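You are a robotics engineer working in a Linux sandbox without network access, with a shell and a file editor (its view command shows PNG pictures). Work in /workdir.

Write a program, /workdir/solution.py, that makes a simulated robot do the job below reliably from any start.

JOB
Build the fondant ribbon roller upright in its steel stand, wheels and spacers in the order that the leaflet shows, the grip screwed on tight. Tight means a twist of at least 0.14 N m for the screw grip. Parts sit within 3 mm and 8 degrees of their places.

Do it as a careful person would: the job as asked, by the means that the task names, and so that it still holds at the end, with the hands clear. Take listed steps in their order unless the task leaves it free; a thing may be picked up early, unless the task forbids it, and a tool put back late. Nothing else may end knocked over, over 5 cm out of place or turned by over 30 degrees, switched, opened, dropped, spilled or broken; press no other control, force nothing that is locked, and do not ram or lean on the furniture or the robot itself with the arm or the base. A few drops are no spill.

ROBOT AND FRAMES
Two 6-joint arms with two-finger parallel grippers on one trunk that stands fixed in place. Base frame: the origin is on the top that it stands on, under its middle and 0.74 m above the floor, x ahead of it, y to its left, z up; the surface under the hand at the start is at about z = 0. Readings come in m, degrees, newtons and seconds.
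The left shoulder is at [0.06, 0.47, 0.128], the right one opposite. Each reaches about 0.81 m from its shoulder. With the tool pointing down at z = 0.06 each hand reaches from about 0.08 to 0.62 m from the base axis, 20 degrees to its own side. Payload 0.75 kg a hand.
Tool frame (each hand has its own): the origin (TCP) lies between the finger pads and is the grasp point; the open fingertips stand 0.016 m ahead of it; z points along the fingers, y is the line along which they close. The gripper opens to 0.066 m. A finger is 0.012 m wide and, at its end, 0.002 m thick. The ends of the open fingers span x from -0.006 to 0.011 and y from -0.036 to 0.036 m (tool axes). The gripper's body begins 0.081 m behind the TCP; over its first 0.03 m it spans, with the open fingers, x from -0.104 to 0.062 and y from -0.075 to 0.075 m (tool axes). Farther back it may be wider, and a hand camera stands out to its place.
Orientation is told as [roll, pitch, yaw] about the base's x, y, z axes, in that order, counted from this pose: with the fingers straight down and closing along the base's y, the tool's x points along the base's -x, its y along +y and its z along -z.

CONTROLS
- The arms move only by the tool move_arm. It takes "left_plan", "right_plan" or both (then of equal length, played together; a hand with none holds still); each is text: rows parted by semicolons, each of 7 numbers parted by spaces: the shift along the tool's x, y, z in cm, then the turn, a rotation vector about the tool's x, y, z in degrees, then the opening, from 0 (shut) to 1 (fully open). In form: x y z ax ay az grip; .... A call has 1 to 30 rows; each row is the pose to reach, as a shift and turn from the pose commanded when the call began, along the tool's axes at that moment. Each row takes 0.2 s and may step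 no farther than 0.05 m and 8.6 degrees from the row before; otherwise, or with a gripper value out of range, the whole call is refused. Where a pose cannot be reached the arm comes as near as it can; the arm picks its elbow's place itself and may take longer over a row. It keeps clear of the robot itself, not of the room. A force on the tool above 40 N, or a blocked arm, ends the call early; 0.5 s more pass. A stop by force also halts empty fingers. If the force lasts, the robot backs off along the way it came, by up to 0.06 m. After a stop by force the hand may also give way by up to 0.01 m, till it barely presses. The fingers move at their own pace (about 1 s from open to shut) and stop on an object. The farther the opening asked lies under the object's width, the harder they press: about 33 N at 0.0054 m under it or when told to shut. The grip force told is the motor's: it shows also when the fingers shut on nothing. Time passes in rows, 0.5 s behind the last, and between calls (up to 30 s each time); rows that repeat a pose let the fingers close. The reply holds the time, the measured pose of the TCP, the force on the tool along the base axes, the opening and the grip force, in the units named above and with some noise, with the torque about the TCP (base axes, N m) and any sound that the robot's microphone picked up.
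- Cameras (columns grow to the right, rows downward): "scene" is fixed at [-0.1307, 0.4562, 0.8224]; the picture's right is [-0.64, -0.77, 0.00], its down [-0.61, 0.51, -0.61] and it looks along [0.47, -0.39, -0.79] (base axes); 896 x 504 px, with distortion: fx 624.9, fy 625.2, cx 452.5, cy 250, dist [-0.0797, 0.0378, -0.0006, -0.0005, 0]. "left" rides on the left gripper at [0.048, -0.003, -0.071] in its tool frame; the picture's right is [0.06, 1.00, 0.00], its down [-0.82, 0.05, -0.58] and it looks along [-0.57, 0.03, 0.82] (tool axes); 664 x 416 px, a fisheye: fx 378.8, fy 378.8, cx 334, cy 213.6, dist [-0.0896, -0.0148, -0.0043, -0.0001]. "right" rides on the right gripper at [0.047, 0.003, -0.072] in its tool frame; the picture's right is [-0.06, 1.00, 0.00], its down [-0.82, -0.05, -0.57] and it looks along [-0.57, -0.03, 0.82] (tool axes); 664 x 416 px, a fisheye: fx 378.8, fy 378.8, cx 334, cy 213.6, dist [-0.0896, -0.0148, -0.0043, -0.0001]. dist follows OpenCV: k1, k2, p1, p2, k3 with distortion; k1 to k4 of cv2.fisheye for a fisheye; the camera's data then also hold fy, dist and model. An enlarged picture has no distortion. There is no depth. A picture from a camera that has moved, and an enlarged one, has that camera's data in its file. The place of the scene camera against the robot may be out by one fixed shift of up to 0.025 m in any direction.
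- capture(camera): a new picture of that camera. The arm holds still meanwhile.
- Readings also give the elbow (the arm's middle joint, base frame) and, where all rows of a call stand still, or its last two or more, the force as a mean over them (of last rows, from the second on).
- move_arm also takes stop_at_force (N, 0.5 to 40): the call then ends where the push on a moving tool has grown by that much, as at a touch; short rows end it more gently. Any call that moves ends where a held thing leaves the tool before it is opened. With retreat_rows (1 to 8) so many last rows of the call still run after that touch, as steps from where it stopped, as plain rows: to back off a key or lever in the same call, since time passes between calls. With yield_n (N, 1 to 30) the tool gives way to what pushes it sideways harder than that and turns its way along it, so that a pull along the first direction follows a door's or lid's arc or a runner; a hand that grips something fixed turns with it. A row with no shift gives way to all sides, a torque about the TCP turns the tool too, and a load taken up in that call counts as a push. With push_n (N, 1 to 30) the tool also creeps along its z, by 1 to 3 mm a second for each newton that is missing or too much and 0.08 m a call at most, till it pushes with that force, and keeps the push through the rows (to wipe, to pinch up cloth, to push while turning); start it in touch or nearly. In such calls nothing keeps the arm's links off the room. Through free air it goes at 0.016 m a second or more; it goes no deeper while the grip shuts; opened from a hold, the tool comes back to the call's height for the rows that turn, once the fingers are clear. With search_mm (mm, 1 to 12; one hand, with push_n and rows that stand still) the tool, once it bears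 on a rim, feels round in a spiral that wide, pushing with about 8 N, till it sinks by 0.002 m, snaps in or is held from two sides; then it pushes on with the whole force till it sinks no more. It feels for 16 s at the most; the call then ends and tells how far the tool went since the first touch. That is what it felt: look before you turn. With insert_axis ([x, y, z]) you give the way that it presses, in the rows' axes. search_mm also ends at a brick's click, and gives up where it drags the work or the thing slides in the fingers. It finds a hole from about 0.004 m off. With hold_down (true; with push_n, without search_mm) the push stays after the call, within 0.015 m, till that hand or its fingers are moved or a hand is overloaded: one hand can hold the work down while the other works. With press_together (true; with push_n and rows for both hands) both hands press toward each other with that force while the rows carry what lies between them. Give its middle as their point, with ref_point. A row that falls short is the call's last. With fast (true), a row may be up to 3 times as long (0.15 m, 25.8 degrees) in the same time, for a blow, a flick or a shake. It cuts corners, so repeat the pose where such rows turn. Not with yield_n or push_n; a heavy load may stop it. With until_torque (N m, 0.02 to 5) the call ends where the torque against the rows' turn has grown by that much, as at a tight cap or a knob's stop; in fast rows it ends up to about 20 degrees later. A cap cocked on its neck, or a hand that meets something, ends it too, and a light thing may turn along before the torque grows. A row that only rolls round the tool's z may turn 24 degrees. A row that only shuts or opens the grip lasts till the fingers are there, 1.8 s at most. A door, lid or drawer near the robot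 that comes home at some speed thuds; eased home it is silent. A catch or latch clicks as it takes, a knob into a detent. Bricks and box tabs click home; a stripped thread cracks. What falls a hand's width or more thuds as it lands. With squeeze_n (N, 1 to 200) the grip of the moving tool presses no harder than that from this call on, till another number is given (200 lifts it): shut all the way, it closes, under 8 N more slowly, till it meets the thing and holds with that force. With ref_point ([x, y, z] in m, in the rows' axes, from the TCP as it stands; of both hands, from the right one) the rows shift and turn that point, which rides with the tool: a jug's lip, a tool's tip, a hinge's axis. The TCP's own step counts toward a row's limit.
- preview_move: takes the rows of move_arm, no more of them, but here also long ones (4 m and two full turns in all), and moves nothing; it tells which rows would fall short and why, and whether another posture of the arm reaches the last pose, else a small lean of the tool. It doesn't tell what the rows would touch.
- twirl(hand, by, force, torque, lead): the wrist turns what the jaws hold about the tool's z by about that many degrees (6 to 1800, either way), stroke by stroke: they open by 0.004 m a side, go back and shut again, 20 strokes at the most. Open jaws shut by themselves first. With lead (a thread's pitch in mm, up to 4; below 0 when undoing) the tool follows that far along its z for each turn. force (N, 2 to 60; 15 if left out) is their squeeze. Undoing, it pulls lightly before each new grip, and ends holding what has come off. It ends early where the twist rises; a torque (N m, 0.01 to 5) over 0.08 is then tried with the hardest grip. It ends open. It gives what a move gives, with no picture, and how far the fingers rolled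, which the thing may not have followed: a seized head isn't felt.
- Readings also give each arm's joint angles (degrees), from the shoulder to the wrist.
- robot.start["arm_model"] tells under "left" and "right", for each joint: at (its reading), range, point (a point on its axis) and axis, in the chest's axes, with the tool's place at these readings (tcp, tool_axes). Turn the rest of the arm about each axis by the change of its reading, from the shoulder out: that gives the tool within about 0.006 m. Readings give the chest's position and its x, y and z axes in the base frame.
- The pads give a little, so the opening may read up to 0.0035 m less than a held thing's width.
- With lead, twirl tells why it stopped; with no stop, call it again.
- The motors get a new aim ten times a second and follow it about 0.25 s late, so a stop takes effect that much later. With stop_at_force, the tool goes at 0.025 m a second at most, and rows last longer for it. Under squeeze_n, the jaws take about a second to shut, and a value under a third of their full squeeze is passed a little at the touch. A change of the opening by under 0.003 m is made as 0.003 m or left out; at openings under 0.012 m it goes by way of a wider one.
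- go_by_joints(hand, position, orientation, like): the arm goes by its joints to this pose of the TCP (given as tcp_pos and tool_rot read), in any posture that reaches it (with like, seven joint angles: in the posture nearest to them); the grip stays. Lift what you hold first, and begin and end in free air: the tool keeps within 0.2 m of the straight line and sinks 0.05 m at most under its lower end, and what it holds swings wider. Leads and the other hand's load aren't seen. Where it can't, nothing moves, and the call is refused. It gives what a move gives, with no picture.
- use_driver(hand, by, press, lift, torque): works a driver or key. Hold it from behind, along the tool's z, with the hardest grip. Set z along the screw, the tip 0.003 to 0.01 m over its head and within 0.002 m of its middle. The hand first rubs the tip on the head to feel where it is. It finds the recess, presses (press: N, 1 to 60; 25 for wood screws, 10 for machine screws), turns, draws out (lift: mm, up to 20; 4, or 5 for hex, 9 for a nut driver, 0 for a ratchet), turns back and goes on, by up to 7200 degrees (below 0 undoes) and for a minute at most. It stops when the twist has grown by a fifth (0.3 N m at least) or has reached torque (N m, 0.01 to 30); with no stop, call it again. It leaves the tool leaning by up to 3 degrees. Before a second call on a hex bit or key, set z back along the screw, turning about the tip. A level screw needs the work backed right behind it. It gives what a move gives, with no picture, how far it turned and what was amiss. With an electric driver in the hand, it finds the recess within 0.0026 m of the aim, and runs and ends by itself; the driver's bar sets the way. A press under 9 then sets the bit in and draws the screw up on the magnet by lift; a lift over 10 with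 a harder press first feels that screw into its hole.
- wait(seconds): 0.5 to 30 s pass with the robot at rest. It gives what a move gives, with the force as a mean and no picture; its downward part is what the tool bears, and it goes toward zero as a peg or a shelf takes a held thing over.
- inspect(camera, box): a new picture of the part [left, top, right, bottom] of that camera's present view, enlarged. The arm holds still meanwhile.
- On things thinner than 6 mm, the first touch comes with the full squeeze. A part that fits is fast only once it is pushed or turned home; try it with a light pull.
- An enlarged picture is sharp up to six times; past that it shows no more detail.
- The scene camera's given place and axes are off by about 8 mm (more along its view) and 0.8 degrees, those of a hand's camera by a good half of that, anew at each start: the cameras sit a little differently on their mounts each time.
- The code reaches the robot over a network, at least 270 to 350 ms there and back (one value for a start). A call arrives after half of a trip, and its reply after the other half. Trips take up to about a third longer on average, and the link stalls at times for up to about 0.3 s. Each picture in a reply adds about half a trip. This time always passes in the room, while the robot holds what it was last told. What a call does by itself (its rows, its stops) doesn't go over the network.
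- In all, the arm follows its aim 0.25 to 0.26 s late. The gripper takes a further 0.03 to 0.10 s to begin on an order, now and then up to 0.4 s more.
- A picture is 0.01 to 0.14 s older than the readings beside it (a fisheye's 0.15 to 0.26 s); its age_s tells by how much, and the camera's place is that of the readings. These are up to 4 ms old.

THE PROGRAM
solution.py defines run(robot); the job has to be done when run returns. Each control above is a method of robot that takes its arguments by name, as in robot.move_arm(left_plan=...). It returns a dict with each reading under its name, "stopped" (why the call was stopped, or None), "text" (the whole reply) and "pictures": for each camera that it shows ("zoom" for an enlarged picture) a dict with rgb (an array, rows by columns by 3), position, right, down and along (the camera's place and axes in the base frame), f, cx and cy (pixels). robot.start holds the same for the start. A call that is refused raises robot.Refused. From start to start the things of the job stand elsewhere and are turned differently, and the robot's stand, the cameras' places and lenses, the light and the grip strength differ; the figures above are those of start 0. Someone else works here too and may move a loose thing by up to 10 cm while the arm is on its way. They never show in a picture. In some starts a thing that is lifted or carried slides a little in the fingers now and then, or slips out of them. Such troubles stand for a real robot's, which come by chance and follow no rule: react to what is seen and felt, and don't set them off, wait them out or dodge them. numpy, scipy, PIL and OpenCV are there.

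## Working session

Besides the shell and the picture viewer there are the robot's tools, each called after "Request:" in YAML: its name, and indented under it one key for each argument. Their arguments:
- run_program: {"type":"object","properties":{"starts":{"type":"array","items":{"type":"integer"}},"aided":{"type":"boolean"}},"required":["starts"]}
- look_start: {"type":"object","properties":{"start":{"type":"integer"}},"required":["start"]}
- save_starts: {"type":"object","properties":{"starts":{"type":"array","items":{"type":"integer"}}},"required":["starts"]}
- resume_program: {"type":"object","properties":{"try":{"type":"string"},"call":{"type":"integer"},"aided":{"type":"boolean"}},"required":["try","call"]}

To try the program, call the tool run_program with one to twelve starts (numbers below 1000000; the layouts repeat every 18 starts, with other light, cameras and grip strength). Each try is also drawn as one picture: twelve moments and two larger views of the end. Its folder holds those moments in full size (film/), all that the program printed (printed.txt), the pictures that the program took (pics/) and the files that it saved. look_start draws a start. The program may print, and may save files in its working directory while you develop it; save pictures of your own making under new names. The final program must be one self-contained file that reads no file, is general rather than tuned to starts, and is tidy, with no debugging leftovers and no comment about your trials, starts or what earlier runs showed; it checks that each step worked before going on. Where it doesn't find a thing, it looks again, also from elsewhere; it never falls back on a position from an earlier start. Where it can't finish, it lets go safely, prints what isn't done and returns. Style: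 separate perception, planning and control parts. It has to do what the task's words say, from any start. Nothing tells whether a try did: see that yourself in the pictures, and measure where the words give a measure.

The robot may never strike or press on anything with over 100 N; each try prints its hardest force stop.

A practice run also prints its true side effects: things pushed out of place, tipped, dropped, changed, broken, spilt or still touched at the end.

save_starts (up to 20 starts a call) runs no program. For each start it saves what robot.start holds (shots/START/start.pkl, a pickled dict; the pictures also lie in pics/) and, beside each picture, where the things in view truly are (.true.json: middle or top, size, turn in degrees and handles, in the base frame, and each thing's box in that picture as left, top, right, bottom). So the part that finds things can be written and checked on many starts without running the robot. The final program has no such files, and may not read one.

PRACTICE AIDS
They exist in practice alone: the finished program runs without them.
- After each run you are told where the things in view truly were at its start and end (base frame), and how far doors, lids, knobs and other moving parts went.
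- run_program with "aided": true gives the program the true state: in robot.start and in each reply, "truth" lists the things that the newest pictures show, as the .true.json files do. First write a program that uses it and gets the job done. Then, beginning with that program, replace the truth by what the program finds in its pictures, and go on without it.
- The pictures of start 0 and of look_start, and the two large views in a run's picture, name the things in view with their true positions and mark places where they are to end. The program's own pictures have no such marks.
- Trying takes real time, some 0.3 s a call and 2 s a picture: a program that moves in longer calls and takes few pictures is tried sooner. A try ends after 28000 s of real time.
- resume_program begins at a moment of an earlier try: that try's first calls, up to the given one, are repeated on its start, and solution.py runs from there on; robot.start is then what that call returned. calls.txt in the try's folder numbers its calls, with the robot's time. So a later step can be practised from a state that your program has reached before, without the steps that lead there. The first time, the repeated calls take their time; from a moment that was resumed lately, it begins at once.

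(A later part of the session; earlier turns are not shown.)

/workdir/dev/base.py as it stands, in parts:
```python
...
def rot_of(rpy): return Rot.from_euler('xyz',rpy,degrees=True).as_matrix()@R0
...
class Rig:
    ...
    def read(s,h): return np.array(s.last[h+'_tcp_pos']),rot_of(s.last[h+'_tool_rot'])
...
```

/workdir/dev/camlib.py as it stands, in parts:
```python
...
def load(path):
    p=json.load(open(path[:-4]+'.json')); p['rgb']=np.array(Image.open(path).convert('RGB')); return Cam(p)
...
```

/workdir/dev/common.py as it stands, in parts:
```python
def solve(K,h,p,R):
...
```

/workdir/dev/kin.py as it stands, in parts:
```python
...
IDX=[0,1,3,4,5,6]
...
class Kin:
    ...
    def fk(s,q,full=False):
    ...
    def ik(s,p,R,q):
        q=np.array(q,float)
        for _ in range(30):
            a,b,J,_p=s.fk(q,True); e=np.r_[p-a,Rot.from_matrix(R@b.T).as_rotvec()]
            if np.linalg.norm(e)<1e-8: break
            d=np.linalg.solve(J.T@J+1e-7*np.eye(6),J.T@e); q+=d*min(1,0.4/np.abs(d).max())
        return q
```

View /workdir/pics/m1.png

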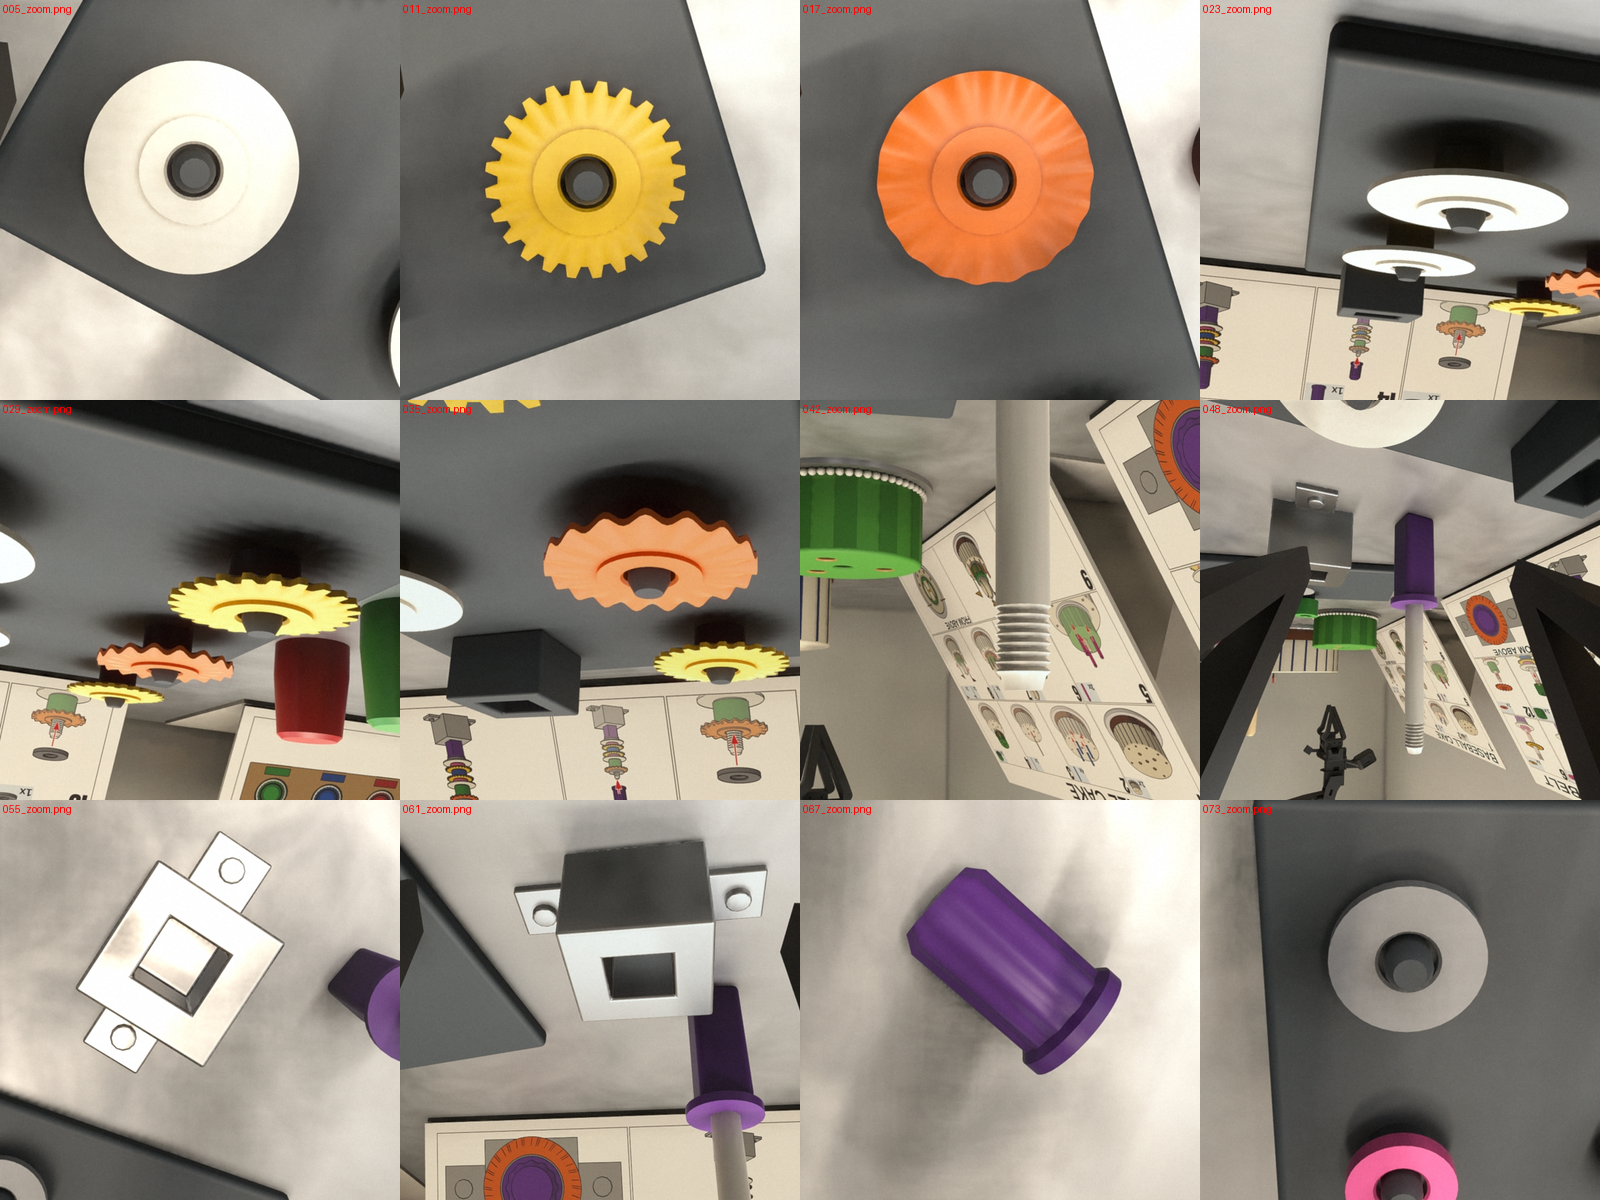

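View /workdir/pics/m2.png

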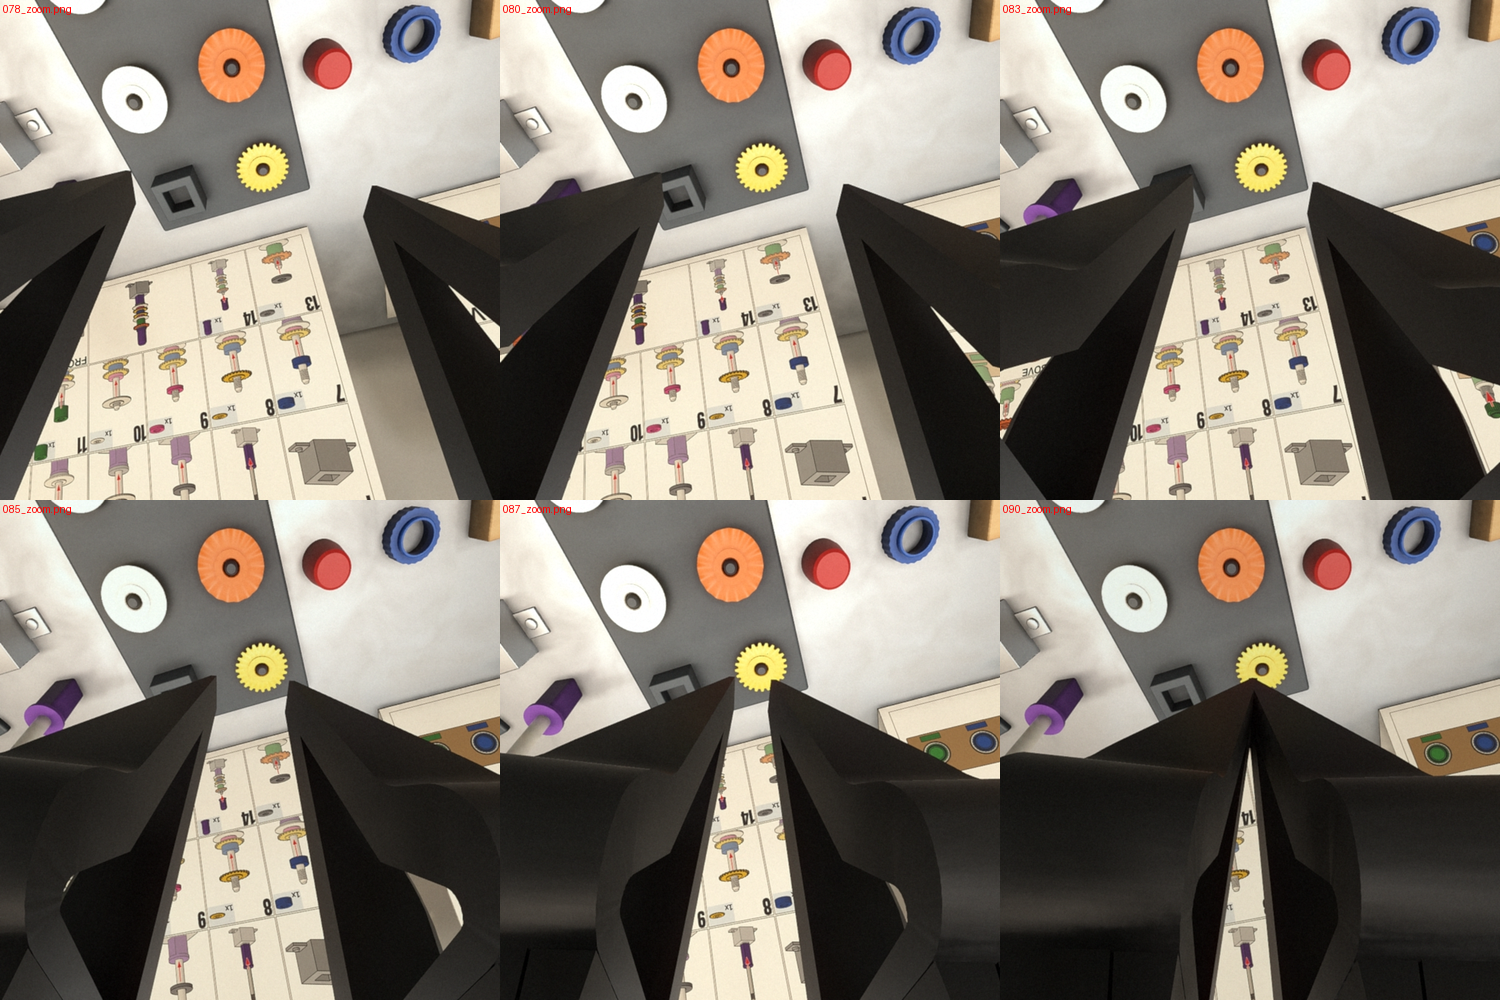

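```bash
mkdir -p /workdir/src; cd /workdir/dev; cat > fr.py <<'EOF'
import pickle,numpy as np,glob
from kin import *; from base import rot_of
np.set_printoptions(linewidth=200,suppress=True,precision=2)
def grav(K,q):
    p,R,J,pts=K.fk(q,True); ax=J[3:].T
    ms=[(1,.8,(pts[1]+pts[2])/2),(2,.35,(pts[2]+pts[3])/2),(3,.4,pts[4]*.7+pts[3]*.3),(4,.12,(pts[4]+pts[5])/2),(5,.55,p+R@np.array([-.012,0,-.1]))]
    return np.array([sum(m*np.cross(c-pts[i],[0,0,-9.81])@ax[i] for k,m,c in ms if k>=i) for i in range(6)])
for s in range(0,18,5):
    st=pickle.load(open(f'../shots/{s}/start.pkl','rb')); m=st['arm_model']
    print(s,np.array(m['left']['point'])[1]*1e3,np.array(m['right']['point'])[1]*1e3,st['chest position'],m['left']['range'] if s==0 else '',m['right']['range'] if s==0 else '')
for run in ['005_start2','005_start7','005_start13','006_start9']:
    L=pickle.load(open(f'../runs/{run}/log.pkl','rb')); st=L[0][2]
    for h in ('left','right'):
        K=Kin(st,h); prev=None; D=[]
        for name,kw,d,cmd in L[1:]:
            if name!='move_arm' or h+'_plan' not in kw: continue
            q=K.ik(np.array(d[h+'_tcp_pos']),rot_of(d[h+'_tool_rot']),np.radians(d[h+'_joint angles'])[IDX]); qc=K.ik(*cmd[h],q)
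            if prev is not None: D.append((np.degrees(qc-q),np.degrees(q-prev),grav(K,q)))
            prev=q
        if len(D)<10: continue
        E,M,G=map(np.array,zip(*D)); print(run,h,len(D))
        for j in range(6):
            k=np.abs(M[:,j])>3; s=np.sign(M[k,j]); g=G[k,j]; A=np.c_[np.ones(k.sum()),s,g,s*np.abs(g)]
            x=np.linalg.solve(A.T@A+np.diag([.01,.01,.01,.01]),A.T@E[k,j]); print('   j',j,k.sum(),x,'g %.2f..%.2f'%(g.min(),g.max()),'res %.3f'%np.std(E[k,j]-A@x))
EOF
python fr.py
```

```text
0 [ 60. 470.   0.] [  60. -470.    0.] [-0.0001, -0.0, 0.1279] [[-175.0, 175.0], [-104.0, 70.0], [0.0, 0.0], [2.0, 178.0], [-175.0, 175.0], [-105.0, 126.0], [-175.0, 175.0]] [[-175.0, 175.0], [-104.0, 70.0], [0.0, 0.0], [2.0, 178.0], [-175.0, 175.0], [-105.0, 126.0], [-175.0, 175.0]]
5 [ 60. 470.   0.] [  60. -470.    0.] [-0.0001, -0.0001, 0.128]  
10 [ 60. 470.   0.] [  60. -470.    0.] [-0.0001, 0.0001, 0.1281]  
15 [ 60. 470.   0.] [  60. -470.    0.] [-0.0001, -0.0001, 0.1278]  
005_start2 left 28
   j 0 24 [ 0.25 -0.    0.    0.  ] g 0.00..0.00 res 0.437
   j 1 25 [-0.03  0.33 -0.08  0.08] g 0.58..7.06 res 0.257
   j 2 25 [ 0.63 -1.4  -0.22  0.54] g 3.08..3.51 res 0.338
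   j 3 19 [ 0.04  0.23  2.09 -0.41] g -0.29..0.16 res 0.279
   j 4 25 [-0.09  0.14  1.16  1.8 ] g -0.26..0.16 res 0.192
   j 5 26 [0.18 0.14 3.11 1.15] g -0.01..0.01 res 0.457
005_start2 right 28
   j 0 26 [ 0.45 -0.14  0.    0.  ] g 0.00..0.00 res 0.915
   j 1 24 [ 0.58  1.   -0.11 -0.  ] g -0.25..7.27 res 0.399
   j 2 25 [ 1.66 -3.09 -0.61  1.04] g 3.04..3.59 res 0.263
   j 3 25 [ 0.16 -0.14  4.66  3.04] g -0.34..0.14 res 0.369
   j 4 25 [-0.09  0.23  0.89  0.52] g -0.17..0.23 res 0.266
   j 5 26 [ 0.43  0.13  0.31 -0.43] g -0.01..0.01 res 0.856
005_start7 left 28
   j 0 24 [0.25 0.04 0.   0.  ] g 0.00..0.00 res 0.389
   j 1 24 [-0.12  0.46 -0.08  0.1 ] g 0.69..6.67 res 0.214
   j 2 25 [-2.15  3.17  0.65 -0.88] g 3.10..3.42 res 0.305
   j 3 21 [-0.05  0.17  1.96  0.58] g -0.27..0.13 res 0.331
   j 4 23 [0.1  0.29 1.47 0.67] g -0.24..0.08 res 0.130
   j 5 28 [0.17 0.09 0.96 0.37] g -0.01..0.01 res 0.366
005_start7 right 28
   j 0 27 [ 0.39 -0.22  0.    0.  ] g 0.00..0.00 res 0.594
   j 1 24 [ 0.47  0.82 -0.11  0.04] g 0.19..7.40 res 0.400
   j 2 23 [ 0.35 -1.35 -0.22  0.51] g 3.13..3.59 res 0.285
   j 3 25 [ 0.06 -0.14  4.33  2.64] g -0.37..0.17 res 0.334
   j 4 26 [-0.03  0.26  1.61 -0.04] g -0.21..0.25 res 0.241
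   j 5 28 [ 0.42 -0.14 -2.2   0.82] g -0.01..0.01 res 0.564
005_start13 left 28
   j 0 27 [ 0.45 -0.24  0.    0.  ] g 0.00..0.00 res 0.902
   j 1 25 [ 0.3   0.24 -0.07  0.14] g -0.61..6.88 res 0.374
   j 2 25 [-1.81  1.62  0.46 -0.39] g 3.09..3.54 res 0.263
   j 3 23 [ 0.01  0.29  3.02 -0.05] g -0.30..0.15 res 0.514
   j 4 24 [-0.04  0.31  0.53 -0.76] g -0.25..0.26 res 0.246
   j 5 28 [ 0.42  0.25 -0.63  4.33] g -0.01..0.01 res 0.898
005_start13 right 31
   j 0 28 [-0.    0.05  0.    0.  ] g 0.00..0.00 res 0.351
   j 1 24 [ 0.31  0.48 -0.17  0.08] g -0.18..6.82 res 0.218
   j 2 28 [ 1.14 -2.55 -0.34  0.89] g 3.04..3.58 res 0.258
   j 3 18 [ 0.19  0.32  0.33 -2.17] g -0.25..0.19 res 0.308
   j 4 24 [-0.09  0.19 -0.06 -0.04] g -0.29..0.19 res 0.166
   j 5 30 [-0.02  0.15  1.64  0.96] g -0.02..0.01 res 0.301
006_start9 left 42
   j 0 10 [-0.24  0.15  0.    0.  ] g 0.00..0.00 res 0.140
   j 1 32 [ 1.27  1.34 -0.34 -0.07] g 0.07..6.71 res 0.507
   j 2 33 [-3.41  1.75  1.26 -0.42] g 1.99..3.72 res 0.664
   j 3 19 [ 0.6   0.58 -3.17  0.13] g -0.34..0.37 res 1.472
   j 4 34 [-1.05  0.36 -2.88 -0.64] g -0.31..0.34 res 0.672
   j 5 23 [-0.5   0.79 -0.51 -0.46] g -0.00..0.00 res 1.831
```

```bash
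cd /workdir/dev; cat > fr2.py <<'EOF'
exec(open('fr.py').read().split('for s in range')[0])
from scipy.optimize import least_squares
for run in ['005_start2','005_start7','005_start13','006_start9']:
    L=pickle.load(open(f'../runs/{run}/log.pkl','rb')); st=L[0][2]
    for h in ('left','right'):
        K=Kin(st,h); prev=None; D=[]; p0=np.array(st[h+'_tcp_pos'])
        for name,kw,d,cmd in L[1:]:
            if name!='move_arm' or h+'_plan' not in kw: continue
            q=K.ik(np.array(d[h+'_tcp_pos']),rot_of(d[h+'_tool_rot']),np.radians(d[h+'_joint angles'])[IDX]); qc=K.ik(*cmd[h],q)
            J=K.fk(qc,True)[2]; r=cmd[h][0]-p0; B=np.eye(6); B[:3,3:]=-np.array([[0,-r[2],r[1]],[r[2],0,-r[0]],[-r[1],r[0],0]])
            if prev is not None: D.append((np.degrees(qc-q),np.degrees(q-prev),grav(K,q),np.degrees(np.linalg.solve(J,B))*np.r_[[1e-3]*3,[np.pi/180]*3]))
            prev=q
        if len(D)<10: continue
        E,M,G,H=map(np.array,zip(*D))
        def res(x,sep=False):
            e=E+H@x[:6]; c=x[6:].reshape(3,6); r=(e-c[0]*np.sign(M)-c[1]*G-c[2]*np.sign(M)*np.abs(G)); k=np.abs(M)>3
            return [r[k[:,j],j].std() for j in range(6)] if sep else np.r_[r[k]/.15,x[6:]/3]
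        o=least_squares(res,np.zeros(24),loss='soft_l1'); c=o.x[6:].reshape(3,6)
        R0=rot_of(st[h+'_tool_rot'])
        print(run,h,len(D),'E',o.x[:6],'start rot',st[h+'_tool_rot'],'\n  fric',c[0],'grav',c[1],'loadfric',c[2],'res',np.array(res(o.x,True)))
EOF
python fr2.py
```

```text
005_start2 left 28 E [-0.29  0.58  6.27 -0.71 -0.69  0.01] start rot [0.5, 0.4, -0.1] 
  fric [0.22 0.46 0.28 0.09 0.23 0.25] grav [ 0.   -0.19 -0.1  -0.18  0.38  0.67] loadfric [ 0.    0.08  0.06  0.68  1.07 -0.24] res [0.13 0.18 0.24 0.1  0.19 0.19]
005_start2 right 28 E [-0.93 -1.88 12.84  1.19 -0.92  0.04] start rot [-0.6, 0.5, 0.1] 
  fric [ 0.2   0.91 -3.39  0.05  0.14  0.3 ] grav [ 0.   -0.23 -0.11 -0.15  0.   -0.94] loadfric [0.   0.01 1.13 1.18 0.52 0.18] res [0.16 0.18 0.27 0.12 0.18 0.19]
005_start7 left 28 E [-0.79  0.83  4.86 -0.79 -0.67  0.03] start rot [0.4, 0.3, 0.0] 
  fric [0.18 0.72 2.52 0.07 0.32 0.24] grav [-0.   -0.21 -0.07 -0.4   0.39 -2.95] loadfric [ 0.    0.07 -0.65  0.9  -0.27  0.55] res [0.11 0.15 0.19 0.13 0.12 0.14]
005_start7 right 28 E [-0.75 -1.28 11.    1.25 -0.78  0.07] start rot [-0.7, 0.4, 0.0] 
  fric [ 0.18  0.63 -0.04  0.12  0.19  0.22] grav [-0.   -0.21 -0.12 -0.18 -0.18 -2.26] loadfric [-0.    0.07  0.15  0.75 -0.03 -0.43] res [0.12 0.14 0.23 0.13 0.17 0.14]
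005_start13 left 28 E [-1.22  0.91 10.76 -1.12 -0.68 -0.04] start rot [0.7, 0.4, -0.1] 
  fric [0.24 0.65 1.86 0.16 0.28 0.25] grav [ 0.   -0.21 -0.08 -0.28 -0.41  0.22] loadfric [-0.    0.07 -0.44  0.56 -0.56 -0.34] res [0.31 0.2  0.25 0.18 0.17 0.3 ]
005_start13 right 31 E [-0.27 -0.17  3.76  0.37 -0.59 -0.03] start rot [-0.4, 0.4, 0.1] 
  fric [ 0.18  0.5  -0.43  0.24  0.25  0.24] grav [-0.   -0.18 -0.08 -0.67 -0.31  2.95] loadfric [-0.    0.09  0.28 -0.76 -0.41  1.73] res [0.12 0.18 0.22 0.14 0.14 0.15]
006_start9 left 42 E [-2.36  0.96 12.23 -0.51 -0.96 -0.03] start rot [0.2, 0.4, -0.1] 
  fric [ 0.27  0.63 -0.22  0.17  0.48  0.17] grav [ 0.   -0.27 -0.14 -1.66 -4.06 -0.03] loadfric [-0.    0.07  0.15  0.15 -1.92  0.07] res [0.14 0.47 0.73 0.58 0.62 0.89]
```

```bash
cd /workdir/src; cat > a_head.py <<'EOF'
"""Builds the fondant ribbon roller in its stand with a two-armed robot.

The program has five parts: the parts' shapes and the arms' geometry, perception
(pictures to poses and obstacles), planning (grasps and paths), control (moves on
soft joints) and the job itself. Lengths are in metres and angles in radians,
except where a name or a comment says degrees.
"""
import itertools
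from collections import namedtuple

import cv2
import numpy as np
from scipy import ndimage
from scipy.optimize import least_squares, minimize
from scipy.spatial import cKDTree
from scipy.spatial.transform import Rotation

MM = 0.001
DEG = np.pi / 180
UP = np.array([0.0, 0.0, 1.0])


class Trouble(Exception):
    """A step did not work out; the message says what was seen or felt."""


EOF
cat > b_geometry.py <<'EOF'
# ----------------------------------------------------------------------------
# Geometry: poses are 4 x 4 matrices; most functions also take stacks of them
# ----------------------------------------------------------------------------

FINGERS_DOWN = np.diag([-1.0, 1.0, -1.0])


def about(axis, angle):
    """Rotation about the x (0), y (1) or z (2) axis."""
    angle = np.asarray(angle, float)
    i, j = (axis + 1) % 3, (axis + 2) % 3
    axes = np.zeros(angle.shape + (3, 3))
    axes[..., axis, axis] = 1
    axes[..., i, i] = axes[..., j, j] = np.cos(angle)
    axes[..., j, i] = np.sin(angle)
    axes[..., i, j] = -axes[..., j, i]
    return axes


def rotation(vector):
    return Rotation.from_rotvec(vector).as_matrix()


def rotation_vector(axes):
    return Rotation.from_matrix(axes).as_rotvec()


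def frame(place=(0.0, 0.0, 0.0), axes=np.eye(3)):
    place = np.asarray(place, float)
    pose = np.zeros(np.broadcast_shapes(place.shape[:-1], axes.shape[:-2]) + (4, 4))
    pose[..., :3, :3] = axes
    pose[..., :3, 3] = place
    pose[..., 3, 3] = 1
    return pose


def inverse(pose):
    return np.linalg.inv(pose)


def shifted(pose, offset):
    return frame(offset) @ pose


def to_world(pose, points):
    return np.asarray(points) @ pose[:3, :3].T + pose[:3, 3]


def to_local(pose, points):
    return (np.asarray(points) - pose[:3, 3]) @ pose[:3, :3]


def length(vectors):
    return np.linalg.norm(vectors, axis=-1)


def unit(vectors):
    return vectors / np.maximum(length(vectors), 1e-12)[..., None]


def tool_axes(yaw, tilt=0.0, side=0.0):
    """Fingers down, then leaning by tilt (about the closing line) toward the direction yaw."""
    return about(2, yaw) @ about(1, -np.asarray(tilt)) @ about(0, side) @ FINGERS_DOWN


class Chain:
    """Kinematics of one arm: turn, shoulder, elbow and a three-joint wrist."""

    UPPER_ARM = np.array([0.0596, 0.0, 0.300])
    FOREARM = 0.300
    HAND = 0.1997
    LOW = np.array([-170, -99, 20, -170, 15, -170]) * DEG
    HIGH = np.array([170, 66, 165, 170, 122, 170]) * DEG

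    def __init__(self, shoulder):
        self.shoulder = np.asarray(shoulder, float)

    def links(self, joints):
        """The tool's pose, the elbow, the wrist and the six joint axes."""
        turn, lift, bend, roll, pitch, spin = np.moveaxis(joints, -1, 0)
        upper = about(2, turn) @ about(1, lift)
        fore = upper @ about(1, bend)
        cuff = fore @ about(2, roll) @ about(1, pitch)
        elbow = self.shoulder + upper @ self.UPPER_ARM
        wrist = elbow + fore[..., 2] * self.FOREARM
        tool = frame(wrist + cuff[..., 2] * self.HAND, cuff @ about(2, spin))
        axes = np.stack([UP + 0 * elbow, upper[..., 1], upper[..., 1], fore[..., 2], cuff[..., 1], cuff[..., 2]], -2)
        return tool, elbow, wrist, axes

    def pose(self, joints):
        return self.links(joints)[0]

    def joints(self, pose):
        """Joint angles for a tool pose; NaN where the wrist is out of reach."""
        axes = pose[..., :3, :3]
        x, y, z = np.moveaxis(pose[..., :3, 3] - axes[..., 2] * self.HAND - self.shoulder, -1, 0)
        upper, fore, span = length(self.UPPER_ARM), self.FOREARM, np.sqrt(x * x + y * y + z * z)
        crank = np.arctan2(self.UPPER_ARM[0], self.UPPER_ARM[2])
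        with np.errstate(invalid="ignore"):
            lift = np.arctan2(np.hypot(x, y), z) - np.arccos((upper**2 + span**2 - fore**2) / (2 * upper * span)) - crank
            bend = np.arccos((span**2 - upper**2 - fore**2) / (2 * upper * fore)) + crank
        turn = np.arctan2(y, x)
        rest = np.swapaxes(about(2, turn) @ about(1, lift + bend), -1, -2) @ axes
        return np.stack([turn, lift, bend, np.arctan2(rest[..., 1, 2], rest[..., 0, 2]),
                         np.arccos(np.clip(rest[..., 2, 2], -1, 1)), np.arctan2(rest[..., 2, 1], -rest[..., 2, 0])], -1)

    def allowed(self, joints):
        return np.all((joints > self.LOW) & (joints < self.HIGH), axis=-1)

    def jacobian(self, joints):
        """Shift and turn of the tool (rows) for each joint (columns)."""
        tool, elbow, wrist, axes = self.links(joints)
        pivots = np.array([self.shoulder, self.shoulder, elbow, wrist, wrist, wrist])
        return np.vstack([np.cross(axes, tool[:3, 3] - pivots).T, axes.T])

    def load(self, joints):
        """Rough torque of the arm's own weight about each joint, N m."""
        tool, elbow, wrist, axes = self.links(joints)
        hand = tool[..., :3, 3] + tool[..., :3, :3] @ np.array([-0.012, 0.0, -0.1])
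        at_wrist = 0.55 * (hand - wrist)
        at_elbow = at_wrist + 1.25 * (wrist - elbow)
        at_shoulder = at_elbow + 1.82 * (elbow - self.shoulder)
        moments = np.stack([at_shoulder, at_shoulder, at_elbow, at_wrist, at_wrist, at_wrist], -2)
        return np.sum(np.cross(moments, -9.81 * UP) * axes, -1)


EOF
cd ../dev; cat > t1.py <<'EOF'
exec(open('../src/a_head.py').read()+open('../src/b_geometry.py').read())
import pickle
from base import rot_of
np.set_printoptions(linewidth=200,suppress=True,precision=2)
L=pickle.load(open('../runs/005_start2/log.pkl','rb'))
for h,s in (('left',1),('right',-1)):
    C=Chain([.06,.47*s,.128]); E=[]
    for n,kw,d,c in L:
        if h+'_tcp_pos' in d and h+'_plan' in kw:
            T=frame(d[h+'_tcp_pos'],rot_of(d[h+'_tool_rot'])); q=C.joints(T); E.append(q/DEG*[-s,1,1,-s,1,-s]-np.array(d[h+'_joint angles'])[[0,1,3,4,5,6]])
            assert abs(C.pose(q)-T).max()<1e-9
    print(np.mean(E,0),np.std(E,0),C.load(q),q/DEG)
print([d['text'] for n,kw,d,c in L[1:3]])
print({k:v for k,v in L[2][2]['pictures']['left'].items()} if L[2][2]['pictures'] else L[3][2]['pictures'])
EOF
python t1.py
```

```text
[ 0.   -0.    0.01 -0.   -0.    0.03] [0.04 0.05 0.08 0.06 0.07 0.05] [ 0.    2.82  3.65  0.02  0.05 -0.  ] [  8.42 -19.92  97.85  -1.   103.73   8.18]
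[ 0.   -0.01  0.03  0.01 -0.03  0.05] [0.06 0.05 0.08 0.04 0.07 0.05] [ 0.    2.82  3.65 -0.02  0.06  0.  ] [ -9.   -19.93  97.25   1.33 103.41  -9.2 ]
["t: 1.3\nleft_tcp_pos: [0.2942, 0.1921, 0.3116]\nleft_tool_rot: [1.1, 0.9, 0.0]\nleft_contact_force: [0.0, 0.6, -5.7]\nleft_torque: [-0.24, -0.17, 0.0]\nleft_finger_gap: 0.0661\nleft_grip_force: 0.1\nleft_joint angles: [49.9, 4.3, 0.0, 68.6, 0.0, 108.6, 49.9]\nleft_elbow: [0.113, 0.4079, 0.423]\nright_tcp_pos: [0.3503, -0.0529, 0.2236]\nright_tool_rot: [-0.6, 0.5, 0.2]\nright_contact_force: [1.4, 2.5, 1.9]\nright_torque: [-0.18, 0.04, -0.04]\nright_finger_gap: 0.0661\nright_grip_force: 0.0\nright_joint angles: [55.1, 35.8, 0.0, 37.4, 0.2, 107.6, 55.0]\nright_elbow: [0.1881, -0.2859, 0.337]\nleft joints allow a turn about the tool's z of: [220.0, -120.0]\nchest position: [-0.0002, -0.0001, 0.1279]\nchest axes: [[1.0, 0.0, 0.0], [0.0, 1.0, 0.0], [0.0, 0.0, 1.0]]", "t: 4.3\nleft_tcp_pos: [0.3012, 0.5013, 0.2986]\nleft_tool_rot: [-0.9, 0.6, -0.1]\nleft_contact_force: [6.2, -0.2, 6.0]\nleft_torque: [0.01, 0.36, 0.03]\nleft_finger_gap: 0.0661\nleft_grip_force: 0.2\nleft_joint angles: [-8.0, -19.9, 0.0, 96.9, 0.8, 103.8, -7.9]\nleft_elbow: [0.0139, 0.464, 0.43]\nright_tcp_pos: [0.3503, -0.0529, 0.2235]\nright_tool_rot: [-0.6, 0.5, 0.1]\nright_contact_force: [1.7, 2.2, 1.5]\nright_torque: [-0.15, 0.01, -0.06]\nright_finger_gap: 0.0661\nright_grip_force: 0.2\nright_joint angles: [55.1, 35.8, 0.0, 37.4, 0.2, 107.6, 55.0]\nright_elbow: [0.1881, -0.2859, 0.337]\nleft joints allow a turn about the tool's z of: [160.0, -180.0]\nchest position: [-0.0002, -0.0001, 0.1279]\nchest axes: [[1.0, 0.0, 0.0], [0.0, 1.0, 0.0], [0.0, 0.0, 1.0]]"]
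{}
```

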